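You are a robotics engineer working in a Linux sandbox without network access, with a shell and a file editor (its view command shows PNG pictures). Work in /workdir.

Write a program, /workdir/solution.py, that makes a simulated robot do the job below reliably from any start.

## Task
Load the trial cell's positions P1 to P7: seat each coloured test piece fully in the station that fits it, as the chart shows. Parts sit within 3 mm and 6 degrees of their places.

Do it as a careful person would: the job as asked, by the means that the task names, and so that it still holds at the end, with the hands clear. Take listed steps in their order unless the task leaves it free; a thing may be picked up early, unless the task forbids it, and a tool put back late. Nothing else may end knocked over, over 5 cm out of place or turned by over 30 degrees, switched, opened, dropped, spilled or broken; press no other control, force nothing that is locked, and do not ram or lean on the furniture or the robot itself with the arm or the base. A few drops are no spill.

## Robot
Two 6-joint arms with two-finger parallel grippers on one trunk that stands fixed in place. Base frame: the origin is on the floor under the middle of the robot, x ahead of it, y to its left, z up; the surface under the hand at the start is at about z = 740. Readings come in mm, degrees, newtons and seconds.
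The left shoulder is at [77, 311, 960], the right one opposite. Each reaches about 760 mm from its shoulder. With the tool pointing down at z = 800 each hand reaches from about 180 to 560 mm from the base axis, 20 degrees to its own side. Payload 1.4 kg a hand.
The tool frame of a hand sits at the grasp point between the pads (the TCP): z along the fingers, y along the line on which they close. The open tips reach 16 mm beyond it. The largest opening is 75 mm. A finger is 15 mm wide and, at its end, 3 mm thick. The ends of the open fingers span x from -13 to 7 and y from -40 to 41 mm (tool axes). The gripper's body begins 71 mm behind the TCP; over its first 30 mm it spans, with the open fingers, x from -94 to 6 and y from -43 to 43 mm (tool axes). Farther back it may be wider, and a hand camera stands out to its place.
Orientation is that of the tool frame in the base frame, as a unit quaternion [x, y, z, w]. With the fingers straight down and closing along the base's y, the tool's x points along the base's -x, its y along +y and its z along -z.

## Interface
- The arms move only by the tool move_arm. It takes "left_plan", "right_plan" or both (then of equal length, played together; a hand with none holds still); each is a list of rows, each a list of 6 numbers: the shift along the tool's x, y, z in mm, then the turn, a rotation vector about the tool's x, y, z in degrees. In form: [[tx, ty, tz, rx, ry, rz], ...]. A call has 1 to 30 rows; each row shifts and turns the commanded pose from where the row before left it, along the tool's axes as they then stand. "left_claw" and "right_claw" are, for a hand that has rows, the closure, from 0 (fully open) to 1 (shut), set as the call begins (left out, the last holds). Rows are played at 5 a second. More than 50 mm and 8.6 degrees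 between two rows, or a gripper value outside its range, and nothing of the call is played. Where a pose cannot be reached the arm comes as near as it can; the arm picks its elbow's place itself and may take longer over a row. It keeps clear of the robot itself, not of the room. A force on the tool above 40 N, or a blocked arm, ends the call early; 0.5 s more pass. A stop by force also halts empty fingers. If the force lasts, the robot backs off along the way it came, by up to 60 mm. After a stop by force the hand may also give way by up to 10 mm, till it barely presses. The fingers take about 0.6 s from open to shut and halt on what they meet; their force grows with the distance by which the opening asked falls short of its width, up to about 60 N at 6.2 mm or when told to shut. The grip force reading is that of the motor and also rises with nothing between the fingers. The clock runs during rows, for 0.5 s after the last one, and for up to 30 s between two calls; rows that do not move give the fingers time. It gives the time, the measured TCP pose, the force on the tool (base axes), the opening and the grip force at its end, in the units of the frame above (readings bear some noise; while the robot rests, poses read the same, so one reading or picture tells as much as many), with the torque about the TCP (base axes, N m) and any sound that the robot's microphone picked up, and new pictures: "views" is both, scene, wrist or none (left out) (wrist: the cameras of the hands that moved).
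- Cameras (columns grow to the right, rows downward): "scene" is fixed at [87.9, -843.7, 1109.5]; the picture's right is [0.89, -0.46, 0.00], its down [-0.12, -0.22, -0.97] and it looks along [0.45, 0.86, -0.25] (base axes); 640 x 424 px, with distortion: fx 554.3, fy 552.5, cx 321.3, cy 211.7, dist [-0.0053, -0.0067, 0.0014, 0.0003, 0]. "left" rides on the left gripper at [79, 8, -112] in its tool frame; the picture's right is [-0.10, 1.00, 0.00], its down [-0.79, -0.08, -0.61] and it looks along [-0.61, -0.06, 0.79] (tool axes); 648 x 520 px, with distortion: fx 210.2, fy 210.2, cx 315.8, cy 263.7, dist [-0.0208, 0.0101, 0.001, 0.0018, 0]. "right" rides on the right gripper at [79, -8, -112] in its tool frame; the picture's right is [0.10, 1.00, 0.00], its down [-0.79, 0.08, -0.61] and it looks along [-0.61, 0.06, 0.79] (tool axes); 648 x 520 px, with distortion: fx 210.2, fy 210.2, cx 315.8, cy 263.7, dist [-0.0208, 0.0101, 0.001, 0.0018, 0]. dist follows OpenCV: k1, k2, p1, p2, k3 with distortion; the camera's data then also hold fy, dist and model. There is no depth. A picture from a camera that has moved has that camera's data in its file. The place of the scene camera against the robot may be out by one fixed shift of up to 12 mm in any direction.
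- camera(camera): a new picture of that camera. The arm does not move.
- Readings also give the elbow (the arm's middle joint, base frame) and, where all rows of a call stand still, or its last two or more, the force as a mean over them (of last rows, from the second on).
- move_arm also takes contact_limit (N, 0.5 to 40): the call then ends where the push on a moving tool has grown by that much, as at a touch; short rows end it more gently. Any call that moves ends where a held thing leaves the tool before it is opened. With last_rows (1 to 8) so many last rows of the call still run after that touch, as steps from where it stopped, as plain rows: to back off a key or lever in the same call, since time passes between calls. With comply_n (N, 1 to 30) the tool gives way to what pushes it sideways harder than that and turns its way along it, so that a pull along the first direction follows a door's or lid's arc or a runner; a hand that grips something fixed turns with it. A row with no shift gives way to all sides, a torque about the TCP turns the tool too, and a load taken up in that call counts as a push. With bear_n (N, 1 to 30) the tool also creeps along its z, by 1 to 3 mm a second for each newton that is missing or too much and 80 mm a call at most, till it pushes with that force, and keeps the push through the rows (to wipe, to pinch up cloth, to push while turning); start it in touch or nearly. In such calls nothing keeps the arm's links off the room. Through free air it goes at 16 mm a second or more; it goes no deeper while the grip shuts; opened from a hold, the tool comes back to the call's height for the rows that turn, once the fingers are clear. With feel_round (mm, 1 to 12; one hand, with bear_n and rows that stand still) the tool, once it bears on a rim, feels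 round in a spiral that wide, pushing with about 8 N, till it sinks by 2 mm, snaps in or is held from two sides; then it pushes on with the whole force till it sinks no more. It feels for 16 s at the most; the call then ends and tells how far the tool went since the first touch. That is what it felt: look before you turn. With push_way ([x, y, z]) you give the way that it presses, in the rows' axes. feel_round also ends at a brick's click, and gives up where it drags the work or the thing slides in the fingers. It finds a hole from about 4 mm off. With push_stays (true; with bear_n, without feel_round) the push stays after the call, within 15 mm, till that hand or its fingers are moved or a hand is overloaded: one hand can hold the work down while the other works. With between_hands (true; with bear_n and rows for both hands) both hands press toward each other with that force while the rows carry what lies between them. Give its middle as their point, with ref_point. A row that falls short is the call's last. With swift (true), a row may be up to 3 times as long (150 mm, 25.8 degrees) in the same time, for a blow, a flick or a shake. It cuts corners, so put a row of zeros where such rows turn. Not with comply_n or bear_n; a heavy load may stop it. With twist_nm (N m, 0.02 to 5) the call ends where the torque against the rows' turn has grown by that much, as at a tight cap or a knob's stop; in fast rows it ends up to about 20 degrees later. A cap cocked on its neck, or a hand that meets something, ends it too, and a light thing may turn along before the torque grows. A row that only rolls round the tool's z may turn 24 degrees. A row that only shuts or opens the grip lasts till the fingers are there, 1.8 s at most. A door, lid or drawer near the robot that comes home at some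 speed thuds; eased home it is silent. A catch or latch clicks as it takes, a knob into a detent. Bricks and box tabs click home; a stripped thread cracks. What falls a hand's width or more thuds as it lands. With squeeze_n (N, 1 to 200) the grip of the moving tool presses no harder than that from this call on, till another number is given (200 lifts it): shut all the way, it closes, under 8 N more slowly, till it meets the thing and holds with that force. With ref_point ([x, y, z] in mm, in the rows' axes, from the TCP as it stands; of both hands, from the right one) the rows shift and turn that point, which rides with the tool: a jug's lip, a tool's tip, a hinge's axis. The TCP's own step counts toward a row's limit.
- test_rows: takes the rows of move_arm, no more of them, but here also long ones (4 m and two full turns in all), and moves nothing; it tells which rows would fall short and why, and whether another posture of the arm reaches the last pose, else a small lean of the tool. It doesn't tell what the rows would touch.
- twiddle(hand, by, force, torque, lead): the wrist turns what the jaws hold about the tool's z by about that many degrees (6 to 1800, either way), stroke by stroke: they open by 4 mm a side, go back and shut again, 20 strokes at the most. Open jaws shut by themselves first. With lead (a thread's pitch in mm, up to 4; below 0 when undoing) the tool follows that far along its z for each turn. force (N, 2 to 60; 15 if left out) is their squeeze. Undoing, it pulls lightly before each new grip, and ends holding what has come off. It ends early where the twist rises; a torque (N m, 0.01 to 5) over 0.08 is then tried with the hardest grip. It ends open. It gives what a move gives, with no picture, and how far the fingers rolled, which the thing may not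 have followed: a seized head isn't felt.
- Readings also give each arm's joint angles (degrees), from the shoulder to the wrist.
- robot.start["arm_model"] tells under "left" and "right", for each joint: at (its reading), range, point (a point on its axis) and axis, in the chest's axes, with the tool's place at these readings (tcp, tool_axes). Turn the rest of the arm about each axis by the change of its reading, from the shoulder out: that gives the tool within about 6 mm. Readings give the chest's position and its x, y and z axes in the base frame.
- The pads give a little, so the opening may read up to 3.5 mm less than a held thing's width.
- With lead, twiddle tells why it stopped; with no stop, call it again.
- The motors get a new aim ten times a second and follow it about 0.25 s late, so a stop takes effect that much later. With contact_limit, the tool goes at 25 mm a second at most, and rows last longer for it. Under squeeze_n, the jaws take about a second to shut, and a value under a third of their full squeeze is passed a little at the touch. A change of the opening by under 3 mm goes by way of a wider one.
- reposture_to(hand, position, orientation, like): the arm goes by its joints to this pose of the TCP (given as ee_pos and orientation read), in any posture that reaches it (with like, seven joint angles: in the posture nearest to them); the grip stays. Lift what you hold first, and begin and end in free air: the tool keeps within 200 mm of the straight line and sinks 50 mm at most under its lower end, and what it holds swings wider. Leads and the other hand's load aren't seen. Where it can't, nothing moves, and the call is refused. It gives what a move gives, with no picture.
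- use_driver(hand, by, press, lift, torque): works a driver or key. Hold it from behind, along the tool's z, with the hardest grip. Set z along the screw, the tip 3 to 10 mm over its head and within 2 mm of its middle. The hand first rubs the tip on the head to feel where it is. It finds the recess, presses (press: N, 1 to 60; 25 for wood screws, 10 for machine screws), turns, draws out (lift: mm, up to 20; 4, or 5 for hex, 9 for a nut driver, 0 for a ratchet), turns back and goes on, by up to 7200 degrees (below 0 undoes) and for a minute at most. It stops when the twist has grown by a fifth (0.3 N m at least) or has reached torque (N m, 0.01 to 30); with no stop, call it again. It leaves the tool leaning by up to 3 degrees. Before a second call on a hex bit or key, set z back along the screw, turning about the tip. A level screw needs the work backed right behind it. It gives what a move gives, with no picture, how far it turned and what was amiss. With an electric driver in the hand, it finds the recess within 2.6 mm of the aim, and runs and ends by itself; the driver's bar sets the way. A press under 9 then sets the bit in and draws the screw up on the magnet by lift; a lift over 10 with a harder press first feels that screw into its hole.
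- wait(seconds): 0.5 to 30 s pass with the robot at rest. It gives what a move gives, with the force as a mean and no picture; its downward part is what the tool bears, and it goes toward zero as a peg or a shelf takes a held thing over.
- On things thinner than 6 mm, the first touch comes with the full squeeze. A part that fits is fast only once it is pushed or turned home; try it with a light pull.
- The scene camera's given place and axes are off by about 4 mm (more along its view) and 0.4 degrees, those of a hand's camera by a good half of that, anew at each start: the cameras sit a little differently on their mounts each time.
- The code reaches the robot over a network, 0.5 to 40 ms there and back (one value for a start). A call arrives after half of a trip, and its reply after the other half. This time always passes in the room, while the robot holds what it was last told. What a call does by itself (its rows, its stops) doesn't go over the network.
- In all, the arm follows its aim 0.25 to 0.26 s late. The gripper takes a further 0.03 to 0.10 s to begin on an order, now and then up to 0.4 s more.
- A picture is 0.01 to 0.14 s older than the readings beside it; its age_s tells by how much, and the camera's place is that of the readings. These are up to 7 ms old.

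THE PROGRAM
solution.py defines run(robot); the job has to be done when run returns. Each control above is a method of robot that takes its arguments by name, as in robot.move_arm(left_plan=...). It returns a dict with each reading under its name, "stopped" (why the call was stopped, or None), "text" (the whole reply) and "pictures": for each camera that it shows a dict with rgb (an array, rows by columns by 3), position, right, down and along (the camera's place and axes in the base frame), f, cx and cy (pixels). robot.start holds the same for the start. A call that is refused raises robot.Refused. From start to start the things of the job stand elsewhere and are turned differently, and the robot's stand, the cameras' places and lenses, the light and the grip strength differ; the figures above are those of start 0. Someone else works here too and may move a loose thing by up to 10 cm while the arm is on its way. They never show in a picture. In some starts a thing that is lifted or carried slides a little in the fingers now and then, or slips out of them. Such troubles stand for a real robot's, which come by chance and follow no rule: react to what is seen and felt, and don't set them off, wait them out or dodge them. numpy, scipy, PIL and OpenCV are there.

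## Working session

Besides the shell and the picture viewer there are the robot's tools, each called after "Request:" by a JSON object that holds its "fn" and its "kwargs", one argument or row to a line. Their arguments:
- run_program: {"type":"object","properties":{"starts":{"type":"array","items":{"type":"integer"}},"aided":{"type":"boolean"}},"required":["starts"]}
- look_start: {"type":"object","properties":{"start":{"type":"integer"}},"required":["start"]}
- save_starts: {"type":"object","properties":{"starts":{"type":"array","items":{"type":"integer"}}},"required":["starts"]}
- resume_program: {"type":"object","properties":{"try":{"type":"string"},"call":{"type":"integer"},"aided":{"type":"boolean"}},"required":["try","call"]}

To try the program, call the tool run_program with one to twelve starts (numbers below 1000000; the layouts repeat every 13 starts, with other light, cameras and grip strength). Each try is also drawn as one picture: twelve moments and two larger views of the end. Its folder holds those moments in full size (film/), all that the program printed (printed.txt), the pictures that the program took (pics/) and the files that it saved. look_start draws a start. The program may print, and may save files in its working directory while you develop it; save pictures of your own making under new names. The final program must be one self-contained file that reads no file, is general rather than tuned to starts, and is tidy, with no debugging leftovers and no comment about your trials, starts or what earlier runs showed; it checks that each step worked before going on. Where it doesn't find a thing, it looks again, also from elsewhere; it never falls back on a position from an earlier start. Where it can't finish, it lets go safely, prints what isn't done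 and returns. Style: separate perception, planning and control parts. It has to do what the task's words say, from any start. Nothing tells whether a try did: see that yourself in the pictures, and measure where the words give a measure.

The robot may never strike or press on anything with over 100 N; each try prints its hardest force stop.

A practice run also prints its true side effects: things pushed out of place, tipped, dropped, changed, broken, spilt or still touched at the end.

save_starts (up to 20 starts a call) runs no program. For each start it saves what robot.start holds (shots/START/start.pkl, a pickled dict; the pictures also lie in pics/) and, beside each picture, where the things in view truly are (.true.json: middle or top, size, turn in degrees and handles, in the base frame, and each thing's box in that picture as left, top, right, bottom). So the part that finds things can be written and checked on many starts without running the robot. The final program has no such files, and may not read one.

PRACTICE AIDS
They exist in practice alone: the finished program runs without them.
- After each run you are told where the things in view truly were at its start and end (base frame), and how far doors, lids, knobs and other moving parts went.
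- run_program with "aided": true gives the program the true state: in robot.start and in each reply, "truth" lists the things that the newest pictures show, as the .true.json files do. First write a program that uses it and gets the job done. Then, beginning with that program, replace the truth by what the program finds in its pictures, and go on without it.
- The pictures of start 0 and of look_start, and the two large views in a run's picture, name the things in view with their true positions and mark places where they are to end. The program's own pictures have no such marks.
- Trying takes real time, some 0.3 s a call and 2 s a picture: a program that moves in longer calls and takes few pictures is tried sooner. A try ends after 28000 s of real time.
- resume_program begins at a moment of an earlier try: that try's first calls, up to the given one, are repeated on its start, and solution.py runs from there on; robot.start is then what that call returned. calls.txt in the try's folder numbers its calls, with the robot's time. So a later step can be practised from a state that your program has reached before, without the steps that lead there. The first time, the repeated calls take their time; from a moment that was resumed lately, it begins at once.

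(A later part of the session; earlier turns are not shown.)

View /workdir/v/g.png

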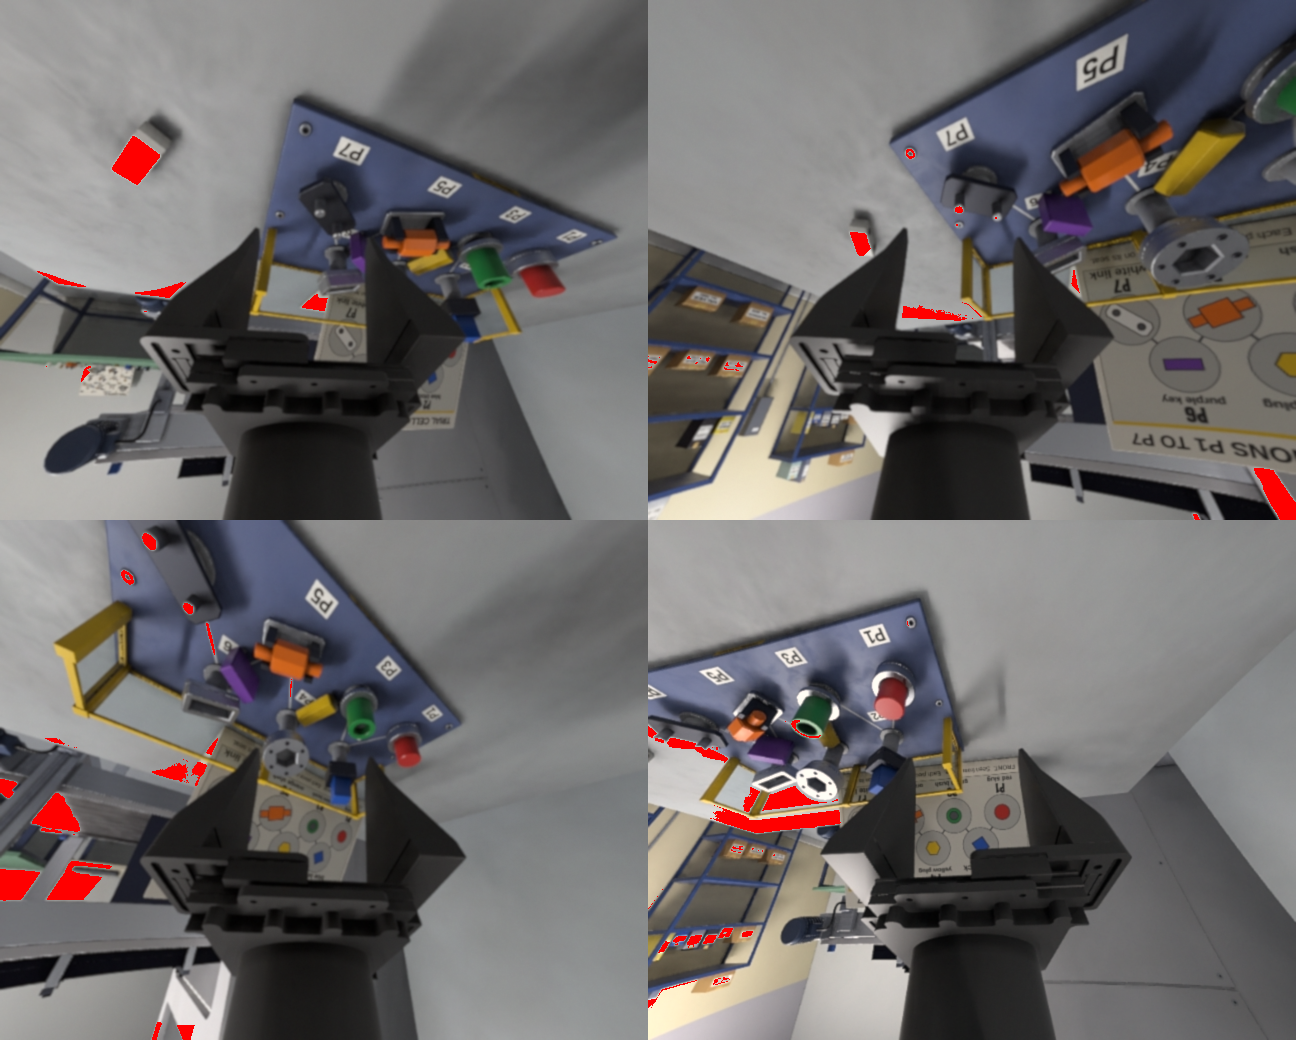

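```bash
cd /workdir && ls && wc -l src/*.py
```

```text
dev
pics
runs
shots
solution.py
src
src_015
src_018
src_021
src_v1
start0
v
   214 src/10_geometry.py
   358 src/20_models.py
   577 src/30_vision.py
   187 src/35_observer.py
   427 src/40_planning.py
   168 src/50_control.py
   269 src/55_hand.py
   214 src/60_job.py
  2414 total
```

```bash
cd /workdir && cat src/10_geometry.py src/20_models.py
```

```text
"""Load the trial cell: seat the seven test pieces in their stations P1 to P7.

Lengths are in mm and angles in degrees; poses are 4 x 4 matrices. The work is planned in the cell
frame: its origin is on the plate between P3 and P5, x points to the rail, y to P1, z up.
The file has six parts: geometry, models, perception, planning, control and the job itself.
"""
from contextlib import suppress
from dataclasses import dataclass, field, replace
from functools import cached_property, partial
from itertools import chain, product

import cv2
import numpy as np
from numpy.linalg import inv, norm
from scipy.ndimage import maximum_filter1d
from scipy.spatial import ConvexHull
from scipy.spatial.transform import Rotation

# ======================================================================================== geometry

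X, Y, Z = range(3)
EYE = np.eye(4)
UP = np.array([0., 0., 1.])


def unit(vectors):
    return vectors / np.maximum(norm(vectors, axis=-1, keepdims=True), 1e-9)


def dot(a, b):
    return (a * b).sum(-1)


def ramp(value, zero, one):
    """Rises from 0 to 1 as the value goes from `zero` to `one`."""
    return np.clip((value - zero) / (one - zero), 0, 1)


def shift(x=0., y=0., z=0.):
    offset = np.stack(np.broadcast_arrays(x, y, z), -1)
    pose = np.tile(EYE, offset.shape[:-1] + (1, 1))
    pose[..., :3, 3] = offset
    return pose


def spin(axis, degrees):
    angle = np.radians(degrees)
    i, j = (axis + 1) % 3, (axis + 2) % 3
    pose = np.tile(EYE, np.shape(angle) + (1, 1))
    pose[..., i, i] = pose[..., j, j] = np.cos(angle)
    pose[..., j, i], pose[..., i, j] = np.sin(angle), -np.sin(angle)
    return pose


def pose_of(vector):
    """Pose from six numbers: a shift and a rotation vector."""
    vector = np.asarray(vector, float)
    pose = shift(vector[..., 0], vector[..., 1], vector[..., 2])
    turns = Rotation.from_rotvec(vector[..., 3:].reshape(-1, 3), degrees=True)
    pose[..., :3, :3] = turns.as_matrix().reshape(vector.shape[:-1] + (3, 3))
    return pose


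def vector_of(pose):
    turns = Rotation.from_matrix(pose[..., :3, :3].reshape(-1, 3, 3)).as_rotvec(degrees=True)
    return np.concatenate([pose[..., :3, 3], turns.reshape(pose.shape[:-2] + (3,))], -1)


def carry(pose, points):
    return points @ np.swapaxes(pose[..., :3, :3], -1, -2) + pose[..., None, :3, 3]


def moved(pose, offset):
    """The pose shifted by an offset that is given in the outer frame."""
    return shift(*np.moveaxis(np.asarray(offset, float), -1, 0)) @ pose


def line_between(start, end, step=8.):
    """Poses along a straight line."""
    change = vector_of(inv(start) @ end)
    count = int(max(norm(change[:3]) / step, norm(change[3:]) / 2)) + 1
    return start @ pose_of(np.arange(count + 1)[:, None] / count * change)


def way_across(way, axis):
    """The direction nearest to a way that is square to an axis."""
    return unit(way - dot(way, axis)[..., None] * axis)


def spread(*deviations):
    return np.diag(np.square(np.array(deviations, float)))


def with_slopes(function, values, step=.01):
    """A function's result at the values, and its slopes against each of them."""
    count = values.shape[-1]
    results = function(values[..., None, :] + step * np.eye(count + 1, count, -1))
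    return results[..., 0, :], np.swapaxes(results[..., 1:, :] - results[..., :1, :], -1, -2) / step


def least_squares(slopes, wanted, noise, freedom):
    """The change for which slopes @ change comes nearest to what is wanted, each in its own measure."""
    gain = spread(*freedom) @ slopes.T
    return gain @ np.linalg.solve(slopes @ gain + spread(*noise), wanted)


SIDES = {"left": 1, "right": -1}
JOINT_RANGE = np.array([[-148, -88, 22, -88, 2, -118], [173, 118, 175, 88, 178, 118]], float)
PARKED = np.array([-33., 6., 93., 81., 90., -32.])
SHOULDER, SHOULDER_OUT = np.array([60., 300., 960.]), 20.
UPPER_ARM, FOREARM, FOREARM_RISE, WRIST_LINK = 264., 245., 60., 74.
WRIST_TO_TOOL = shift(166.3, 0, -44) @ spin(Y, 90)


def other_hand(hand):
    return "left" if hand == "right" else "right"


def shoulder_of(hand):
    return SHOULDER * [1, SIDES[hand], 1]


def arm_frames(hand, joints):
    """Base-frame poses of the elbow, the two wrist joints and the tool."""
    side, q = SIDES[hand], np.moveaxis(np.asarray(joints, float), -1, 0)
    upper = shift(*shoulder_of(hand)) @ spin(Z, -side * q[0]) @ shift(SHOULDER_OUT) @ spin(Y, q[1])
    elbow = upper @ shift(z=UPPER_ARM) @ spin(Y, q[2] - 90)
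    bend = elbow @ shift(FOREARM, 0, FOREARM_RISE) @ spin(Y, q[3])
    wrist = bend @ shift(WRIST_LINK) @ spin(Z, side * (q[4] - 90))
    return elbow, bend, wrist, wrist @ spin(X, -side * q[5]) @ WRIST_TO_TOOL


def tool_at(hand, joints):
    return arm_frames(hand, joints)[-1]


def joints_for(hand, tool):
    """Joint angles for base-frame tool poses; NaN where the arm is too short."""
    side = SIDES[hand]
    wrist = tool @ inv(WRIST_TO_TOOL)
    x, y, z = np.moveaxis(wrist[..., :3, 3] - shoulder_of(hand), -1, 0)
    heading = np.degrees(np.arctan2(y, x))
    local = spin(Z, -heading) @ wrist
    pitch = np.arctan2(-local[..., 2, 0], local[..., 0, 0])
    yaw = np.arcsin(np.clip(local[..., 1, 0], -1, 1))
    roll = np.arctan2(-local[..., 1, 2], local[..., 1, 1])
    out = np.hypot(x, y) - SHOULDER_OUT - WRIST_LINK * np.cos(pitch)
    up = z + WRIST_LINK * np.sin(pitch)
    lower = np.hypot(FOREARM, FOREARM_RISE)
    cosine = (out ** 2 + up ** 2 - UPPER_ARM ** 2 - lower ** 2) / (2 * UPPER_ARM * lower)
    fold = np.arccos(np.where(np.abs(cosine) <= 1, cosine, np.nan))
    lean = np.arctan2(out, up) - np.arctan2(lower * np.sin(fold), UPPER_ARM + lower * cosine)
    elbow = fold + np.arctan2(FOREARM_RISE, FOREARM)
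    rest = [lean, elbow, pitch - lean - elbow + np.pi / 2, np.pi / 2 + side * yaw, -side * roll]
    return np.stack([-side * heading, *np.degrees(rest)], -1)


def joint_room(joints):
    """Distance of the tightest joint from the end of its range; below 0 if out of reach."""
    room = np.minimum(joints - JOINT_RANGE[0], JOINT_RANGE[1] - joints).min(-1)
    return np.nan_to_num(room, nan=-1.)


class Solid:
    """A convex body, given by points that span it."""

    def __init__(self, corners, planes=None):
        if planes is None:
            planes = np.unique(ConvexHull(corners).equations.round(4), axis=0)
        self.corners, self.planes = corners, planes
        self.low, self.high = corners.min(0), corners.max(0)
        self.middle = (self.low + self.high) / 2
        self.radius = norm(corners - self.middle, axis=1).max()

    def placed(self, pose):
        return Solid(carry(pose, self.corners), self.planes @ inv(pose))

    def distance(self, points):
        """A lower bound of the distance from the body; below 0 inside it."""
        return (points @ self.planes[:, :3].T + self.planes[:, 3]).max(-1)

    def hides(self, eye, points):
        """Whether the body stands between each point and the eye."""
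        length = norm(eye - points, axis=1)
        way, toward = (eye - points) / length[:, None], self.middle - points
        nearest = np.clip(dot(toward, way), 0, length)[:, None] * way
        hidden = norm(toward - nearest, axis=1) < self.radius
        if hidden.any():
            slope = way[hidden] @ self.planes[:, :3].T
            slope[np.abs(slope) < 1e-9] = 1e-9
            meet = -(points[hidden] @ self.planes[:, :3].T + self.planes[:, 3]) / slope
            enter = np.where(slope < 0, meet, 0).max(1)
            leave = np.minimum(np.where(slope > 0, meet, np.inf).min(1), length[hidden])
            hidden[hidden] = leave > np.maximum(enter, 1.5)
        return hidden


def circle(radius, corners=32, phase=0.):
    angles = np.radians(phase) + 2 * np.pi * np.arange(corners) / corners
    return radius * np.c_[np.cos(angles), np.sin(angles)]


def rectangle(length, width, cut=0.):
    a, b = length / 2, width / 2
    half = [[a, cut - b], [a, b - cut], [a - cut, b], [cut - a, b]] if cut else [[a, -b], [a, b]]
    return np.vstack([half, -np.array(half)])


def at_height(outline, z):
    return np.c_[outline, np.full(len(outline), float(z))]


def block(xs, ys, zs):
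    return Solid(np.array([[x, y, z] for x in xs for y in ys for z in zs], float))


# ========================================================================================== models

CREASE, CONTOUR, BRIGHT_INSIDE, BRIGHT_LINE = range(4)


class Shape:
    """The solids of an object and the edges by which a camera can find it."""

    def __init__(self, rounding=0., spacing=3.):
        self.rounding, self.spacing = rounding, spacing
        self.solids, self.segments = [], []

    def lines(self, starts, ends, face=UP, other_face=UP, kind=CREASE):
        """Edges between two faces with the given outward normals."""
        count = len(starts)
        faces = [np.broadcast_to(normal, (count, 3)) for normal in (face, other_face)]
        self.segments.append(np.column_stack([starts, ends, *faces, np.broadcast_to(kind, count)]))
        return self

    def marking(self, outline, z, pose=EYE, kind=CREASE):
        """A closed line on a flat face: a label or the rim of a hole."""
        points = carry(pose, at_height(outline, z))
        return self.lines(points, np.roll(points, -1, 0), pose[:3, Z], pose[:3, Z], kind)

    def prism(self, outline, bottom, top, pose=EYE, rims=(CREASE, CREASE), sides=True):
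        low, high = (carry(pose, at_height(outline, z)) for z in (bottom, top))
        self.solids.append(Solid(np.vstack([low, high])))
        faces = unit(np.cross(np.roll(low, -1, 0) - low, high - low))
        for points, cap, kind in zip((low, high), (-pose[:3, Z], pose[:3, Z]), rims):
            if kind is not None:
                self.lines(points, np.roll(points, -1, 0), faces, cap, kind)
        if sides:
            before = np.roll(faces, 1, 0)
            self.lines(low, high, faces, before, np.where(dot(faces, before) > .75, CONTOUR, CREASE))
        return self

    @cached_property
    def corners(self):
        return np.vstack([solid.corners for solid in self.solids])

    @cached_property
    def samples(self):
        """Points along all edges, with their directions, their two faces and their kinds."""
        segments = np.vstack(self.segments)
        lengths = norm(segments[:, 3:6] - segments[:, :3], axis=1)
        counts = np.maximum(1, np.round(lengths / self.spacing)).astype(int)
        part = np.concatenate([(np.arange(count) + .5) / count for count in counts])
        rows = np.repeat(segments, counts, 0)
        along = rows[:, 3:6] - rows[:, :3]
        return rows[:, :3] + part[:, None] * along, unit(along), rows[:, 6:9], rows[:, 9:12], rows[:, 12]

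    def edges_seen_from(self, eye):
        """Visible edge points, their directions and kinds, and whether they bound the object."""
        points, _, face, other, kinds = self.samples
        sight = unit(eye - points)
        a, b = dot(sight, face), dot(sight, other)
        seen = np.flatnonzero(np.where(kinds == CONTOUR, a * b < 0, np.maximum(a, b) > .08))
        lifted = points[seen] + .3 * unit(face + other)[seen]
        for solid in self.solids:
            free = ~solid.hides(eye, lifted)
            seen, lifted = seen[free], lifted[free]
        points, along, face, other, kinds = (part[seen] for part in self.samples)
        outer = (a * b < 0)[seen]
        sideways = unit(np.cross(along, sight[seen]))
        flip = np.where(outer & (dot(sideways, face + other) < 0), -1, 1)[:, None]
        bulge = np.where(outer[:, None], sideways * flip, unit(face + other))
        core = (face + other) / (1 + dot(face, other))[:, None]
        return points + self.rounding * (bulge - core), along * flip, kinds, outer


# ---- the cell

TABLE_LEVEL, TABLE_X, TABLE_Y = -12., (-350., 460.), (-650., 650.)
PLATE_X, PLATE_Y = (-70.6, 165.), (-224., 224.)
PLATE_ABOVE_FLOOR = 752.
BACK_ROW, PITCH = 96.2, 55.
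RAIL_FRONT, RAIL_BACK, RAIL_SIDE, RAIL_TOP = 83.1, 158.2, 214., 93.2
STATIONS = [
    shift(.2, 165, 25.2),
    shift(96.2, 110, 75) @ spin(Z, 30),
    shift(.2, 55, 22.9),
    shift(86.6, 0, 89.6) @ spin(Y, -22) @ spin(Z, 90),
    shift(.2, -55, 27.3) @ spin(Z, -70),
    shift(96.1, -103.9, 62.3) @ spin(X, -15) @ spin(Z, -90),
    shift(.2, -165, 27.6) @ spin(Z, 50),
]
LABELS = [rectangle(18.3, 28.3) + [50.3 if k % 2 else -52.75, (3 - k) * PITCH] for k in range(7)]
PLATE_HUE, RAIL_HUE = 228, 48


def add_plate(shape):
    for k, label in enumerate(LABELS):
        y, back = (3 - k) * PITCH, k % 2
        shape.marking(label, 0, kind=BRIGHT_INSIDE)
        if k < 6:
            here, there = np.array([[[BACK_ROW * back, y, 0]], [[BACK_ROW * (1 - back), y - PITCH, 0]]])
            shape.lines(.75 * here + .25 * there, .25 * here + .75 * there, kind=BRIGHT_LINE)
        if back:
            foot = shift(BACK_ROW, y)
            shape.prism(circle(20), 0, 4.1, foot, (None, CREASE), sides=False)
            shape.prism(circle(12.9), 4.1, STATIONS[k][Z, 3] - 26, foot, (None, None))
    border = at_height([[75, PLATE_Y[1]], [PLATE_X[0], PLATE_Y[1]], [PLATE_X[0], PLATE_Y[0]],
                        [75, PLATE_Y[0]]], 0)
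    shape.lines(border[:-1], border[1:])


def add_stations(shape):
    cup, square, pin, hexagon, forks, slot, twin_pins = STATIONS
    socket, stub, bare = (CONTOUR, CREASE), (None, CREASE), (None, None)
    shape.prism(circle(25.8), -25, 0, cup, stub).marking(circle(18.8), 0, cup)
    shape.prism(rectangle(45.7, 45.7, 3), -24.6, 0, square, socket).marking(rectangle(29.3, 29.3), 0, square)
    shape.prism(circle(24.8), -6.9, 0, pin, socket)
    shape.prism(circle(9.5, 24), 0, 30.6, pin, bare).marking(circle(7.9, 12), 32.6, pin)
    shape.prism(circle(30.8), -25.7, 0, hexagon, socket).marking(circle(16.9, 6), 0, hexagon)
    for screw in circle(24, 6):
        shape.marking(circle(3, 6) + screw, .5, hexagon)
    shape.prism(rectangle(68, 38.9, 3), -27.3, -21.1, forks, stub, sides=False)
    shape.prism(rectangle(59.7, 31.5, 3), -23.1, 0, slot, socket).marking(rectangle(45.8, 18), 0, slot)
    shape.prism(rectangle(71.9, 35.7, 5), -7.3, 0, twin_pins, socket, sides=False)
    for end in (-1, 1):
        shape.prism(rectangle(9.6, 15.2) + [24 * end, 0], -21.1, 0, forks, stub, sides=False)
        for prong in (-11.2, 11.2):
            shape.prism(rectangle(9.6, 7.2) + [24 * end, prong], -21.1, 13.9, forks, (None, CONTOUR))
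        shape.prism(circle(4.8, 16) + [19 * end, 0], 0, 17.1, twin_pins, bare)
        shape.marking(circle(4.1, 8) + [19 * end, 0], 18.6, twin_pins)


def add_rail(shape):
    bar = dict(bottom=RAIL_TOP - 5.7, top=RAIL_TOP - 1, rims=(CONTOUR, CONTOUR), sides=False)
    posts = [(RAIL_BACK, 0)] + [(x, y) for x in (RAIL_FRONT, RAIL_BACK) for y in (-RAIL_SIDE, RAIL_SIDE)]
    for post in posts:
        shape.prism(rectangle(11.3, 11.3) + post, 0, RAIL_TOP, rims=(None, CONTOUR))
    shape.prism(rectangle(4.7, 2 * RAIL_SIDE) + [RAIL_BACK, 0], **bar)
    for y in (-RAIL_SIDE, RAIL_SIDE):
        shape.prism(rectangle(RAIL_BACK - RAIL_FRONT, 4.7) + [(RAIL_FRONT + RAIL_BACK) / 2, y], **bar)
    return shape


def rail_walls(bottom, top):
    sides = [block((RAIL_FRONT - 6, RAIL_BACK + 6), (y - 6, y + 6), (bottom, top))
             for y in (-RAIL_SIDE, RAIL_SIDE)]
    return sides + [block((RAIL_BACK - 6, RAIL_BACK + 6), (-RAIL_SIDE, RAIL_SIDE), (bottom, top))]


CELL = Shape()
add_plate(CELL)
add_stations(CELL)
TABLE = block(TABLE_X, TABLE_Y, (TABLE_LEVEL - 1, TABLE_LEVEL))
PLATE = block(PLATE_X, PLATE_Y, (TABLE_LEVEL, 0))
CHART_ZONE = Solid(np.array([[x, y, z] for y in (-380., 380.)
                             for x, z in ((205, TABLE_LEVEL), (310, 290), (460, 290), (460, TABLE_LEVEL))]))
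FIXED_OBSTACLES = [*CELL.solids, *rail_walls(0, RAIL_TOP), PLATE, CHART_ZONE]
add_rail(CELL)
RAIL_FRAME = add_rail(Shape()).solids + rail_walls(0, 7)
LABEL_CARDS = [Shape().prism(label, 0, .2).solids[0] for label in LABELS]
BRIGHT_PARTS = LABEL_CARDS + [solid for solid in CELL.solids if solid.middle[Y] > -2.3 * PITCH]


# ---- the pieces

@dataclass
class Pinch:
    """A way to take a piece between the jaws."""
    turn: np.ndarray        # from the piece's frame to one in which the jaws close along y
    width: float
    face: tuple             # width and height of the flat on which a pad bears
    cost: float = 0.
    room: float = 24.       # how much wider than the piece the jaws come down
    on_corners: bool = False

    @property
    def opening(self):
        return self.width + self.room

    @property
    def release(self):
        return self.width + min(self.room, 13)


@dataclass(eq=False)
class Piece:
    """A test piece. Its frame is at its middle, with z up as it sits in its station."""
    name: str
    hue: float | None       # None for white
    shape: Shape
    symmetries: np.ndarray  # turns that leave the piece looking the same
    rests: np.ndarray       # turns under which it lies still on a table; the first is upright
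    pinches: list
    grip_heights: tuple     # heights of the grasp point over its middle
    seat: np.ndarray        # its pose when it is fully seated
    stroke: float           # the way from the mouth of the station down to the seat
    weight: float           # N
    yaws: np.ndarray = field(init=False)

    def __post_init__(self):
        upright = (self.symmetries[:, Z, Z] > .99).sum()
        self.yaws = np.arange(0, 360 / upright, 15.)

    @property
    def axis(self):
        """The direction in which it comes out of its station."""
        return self.seat[:3, Z]

    @property
    def rolls(self):
        """Whether it lies in its station on journals, free to turn about its length."""
        return bool((np.abs(self.symmetries[:, Z, Z]) < .9).any())

    def off_seat(self, pose):
        """Shift and turn of the piece from its seat, in the station's axes."""
        return vector_of(inv(self.seat) @ self.like(pose, self.seat))

    def in_station(self, pose):
        off = self.off_seat(pose)
        return norm(off[:2]) < 5 and -5 < off[Z] < self.stroke and norm(off[4 if self.rolls else 3:5]) < 12

    def like(self, pose, reference):
        """Of the poses in which the piece looks the same, the one turned least from the reference."""
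        poses = pose @ self.symmetries
        return poses[np.einsum("nij,ij->n", poses[:, :3, :3], reference[:3, :3]).argmax()]


def turns_about(axis, count, flip_axis):
    turns = spin(axis, np.arange(count) * 360 / count)
    return np.vstack([turns, turns @ spin(flip_axis, 180)])


def peg(outline, height, rounding, holes=()):
    shape = Shape(rounding, spacing=2.).prism(outline, -height / 2, height / 2)
    for hole in holes:
        shape.marking(hole, height / 2).marking(hole, height / 2, spin(X, 180))
    return shape


def shaft_shape():
    shape = Shape(rounding=1., spacing=2.).prism(circle(16.2, 8, 22.5), -17, 17, spin(Y, 90))
    for end in (-90, 90):
        shape.prism(circle(7, 16), 17, 36, spin(Y, end), (None, CREASE))
    return shape


def across_corners(diagonal, width, height, skews):
    """Pinches on two opposite corners, for a piece whose faces cannot be reached."""
    return [Pinch(spin(Z, diagonal + skew - 90), width * np.cos(np.radians(skew)), (0, height), 5 + abs(skew) / 5,
                  12., True) for skew in skews]


LENGTHWISE, END_TO_END = spin(Z, -90), spin(X, 90)

STANDING_OR_LYING = spin(X, [0, 90])
ON_ANY_FACE = np.array([EYE, spin(X, 90), spin(Y, 90)])
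PIECES = [
    Piece("red slug", 2, peg(circle(17), 54, 2.4), turns_about(Z, 24, X), STANDING_OR_LYING,
          [Pinch(EYE, 34, (0, 50)), Pinch(END_TO_END, 54, (21, 21))], (12, 17, 22), STATIONS[0] @ shift(z=9), 18, 1.9),
    Piece("blue block", 218, peg(rectangle(28, 28), 54, 2.7), turns_about(Z, 4, X), STANDING_OR_LYING,
          [Pinch(EYE, 28, (24, 50)), Pinch(END_TO_END, 54, (24, 24)), *across_corners(45, 38.5, 50, (0, -15, 15))],
          (12, 17, 22), STATIONS[1] @ shift(z=9), 18, 1.6),
    Piece("green bush", 135, peg(circle(17), 44, 1., [circle(10.5)]), turns_about(Z, 24, X), STANDING_OR_LYING,
          [Pinch(EYE, 34, (0, 42)), Pinch(END_TO_END, 44, (24, 24))], (8, 15), STATIONS[2] @ shift(z=23), 31.6, .9),
    Piece("yellow plug", 45, peg(circle(15, 6), 56, 2.1), turns_about(Z, 6, X), STANDING_OR_LYING,
          [Pinch(EYE, 26, (13, 52)), Pinch(END_TO_END, 56, (20, 20)), *across_corners(0, 29.5, 52, (0,))],
          (13, 18, 23), STATIONS[3] @ shift(z=10), 18, 1.2),
    Piece("orange shaft", 21, shaft_shape(), turns_about(X, 8, Z), EYE[None],
          [Pinch(EYE, 30, (32, 12))], (7, 10), STATIONS[4] @ shift(z=7), 21.9, 1.4),
    Piece("purple key", 273, peg(rectangle(44, 16), 48, 2.4), turns_about(Z, 2, X), ON_ANY_FACE,
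          [Pinch(EYE, 16, (40, 44)), Pinch(LENGTHWISE, 44, (12, 44), .3), Pinch(END_TO_END, 48, (40, 12)),
           *across_corners(20, 46, 44, (0, 15)), *across_corners(-20, 46, 44, (0, -15))],
          (15, 20), STATIONS[5] @ shift(z=8), 16, 1.2),
    Piece("white link", None, peg(rectangle(64, 24, 5), 22, 1.5, [circle(6, 16) + [x, 0] for x in (-19, 19)]),
          turns_about(Z, 2, X), STANDING_OR_LYING,
          [Pinch(EYE, 24, (54, 20)), Pinch(LENGTHWISE, 64, (14, 20), 9, 11.), Pinch(END_TO_END, 22, (54, 20))],
          (10, 13), STATIONS[6] @ shift(z=11), 18.6, .9),
]


# ---- the robot; its hand is given in the tool frame

FULL_OPENING = 75.
FINGER_FRONT, FINGER_TIP = 6., 16.
FINGER_LEVELS = np.array([14., 8., 0., -8., -20., -35., -50., -60.])
FINGER_THICKNESS = np.array([3.3, 4.3, 5.8, 7., 11.4, 17.9, 23.8, 23.7])
FINGER_BACK = np.array([-5.3, -11., -17.9, -23., -30.3, -40.9])
FINGER_PROFILE = np.array([(6, 16), (-5, 16), (-20, -2), (-40, -26), (-60, -42), (-92, -52), (-92, -63),
                           (6, -63)], float)
BODY_PROFILE = np.array([(6, -60), (-94, -60), (-94, -101), (6, -101)], float)
CAMERA_PROFILE = np.array([(6, -115), (62, -113), (74, -98), (98, -118), (86, -132)], float)
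HAND_BODY = [block((-94, 8), (-66, 66), (-101, -60)), block((-75, -13), (-31, 31), (-200, -101))]


def finger_thickness(z):
    return np.interp(-z, -FINGER_LEVELS, FINGER_THICKNESS)


def finger_shape(opening):
    """The outline of the two fingers as the hand's own camera sees it."""
    shape, facing = Shape(spacing=2.), unit(np.array([1., 0., -.5]))
    front = np.full(len(FINGER_LEVELS), FINGER_FRONT)
    for side in (-1, 1):
        ridge = np.c_[front, side * (opening / 2 + FINGER_THICKNESS), FINGER_LEVELS]
        back = np.c_[FINGER_BACK, np.full(6, side * opening / 2), FINGER_LEVELS[:6]]
        tip = np.array([[FINGER_FRONT, side * (opening / 2 + y), FINGER_TIP] for y in (.5, 2)])
        for line in (ridge, back, tip):
            shape.lines(line[:-1], line[1:], facing, facing)
    return shape


def hand_solids(opening):
    """What hides things from the hand's camera, drawn a little too large."""
    profile = FINGER_PROFILE[[0, 1, 2, 3, 6, 7]] + [1, 1.5]
    fingers = [Solid(np.array([[x, side * (opening / 2 + y), z] for x, z in profile
                               for y in (1, finger_thickness(z) + 1.5)])) for side in (-1, 1)]
    return fingers + HAND_BODY


def sight_line(hand):
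    """Points on the way from the hand's camera to what it holds."""
    return np.linspace([79., 8 * SIDES[hand], -112.], [0., 0., 12.], 12)[1:-3]


def points_round(profile, spacing):
    edges = zip(profile, np.roll(profile, -1, 0))
    return np.vstack([np.linspace(a, b, int(norm(b - a) / spacing) + 1, endpoint=False) for a, b in edges])


FINGER_RIM, BODY_RIM, CAMERA_RIM = (points_round(profile, spacing) for profile, spacing in
                                    ((FINGER_PROFILE, 8), (BODY_PROFILE, 15), (CAMERA_PROFILE, 12)))


def hand_points(hand, opening):
    """Points on the skin of the gripper and its camera."""
    depth = finger_thickness(FINGER_RIM[:, 1])
    layers = [(FINGER_RIM, side * (opening / 2 + y)) for side in (-1, 1) for y in (0, depth)]
    layers += [(BODY_RIM, y) for y in np.linspace(-43, 43, 6)]
    layers += [(CAMERA_RIM, 8 * SIDES[hand] + y) for y in (-14, 0, 14)]
    return np.vstack([np.insert(rim, 1, y, axis=1) for rim, y in layers])


def around(points, size):
    """The solid that wraps cubes of this half size at the points."""
    return Solid((np.asarray(points)[:, None] + block(*[(-size, size)] * 3).corners).reshape(-1, 3))


STAND = [block((-85, 160), (-432, 432), (808, 868)), block((-40, 40), (-40, 40), (868, 1600)),
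         *(block((10, 110), (y - 50, y + 50), (868, 1020)) for y in (-300, 300))]


def arm_solids(hand, joints):
    """Rough base-frame bodies of an arm: upper arm, forearm, wrist, gripper and camera."""
    elbow, bend, wrist, tool = arm_frames(hand, joints)
    knuckle = carry(elbow, np.array([[0., 0., 0.], [0., 0., FOREARM_RISE]]))
    motors = carry(wrist, np.array([[0., 0., 0.], [0., 0., 65.], [70., 0., 0.]]))
    gripper = [[x, y, z] for y in (-50, 50) for x, z in FINGER_PROFILE[[0, 1, 5]]]
    gripper = np.vstack([gripper, HAND_BODY[0].corners])
    camera = np.vstack([np.insert(CAMERA_PROFILE, 1, y, axis=1) for y in (-22, 22)])
    return [around([shoulder_of(hand), elbow[:3, 3]], 38), around([*knuckle, bend[:3, 3]], 38),
            around([bend[:3, 3], *motors], 34), Solid(carry(tool, gripper)), Solid(carry(tool, camera))]
```

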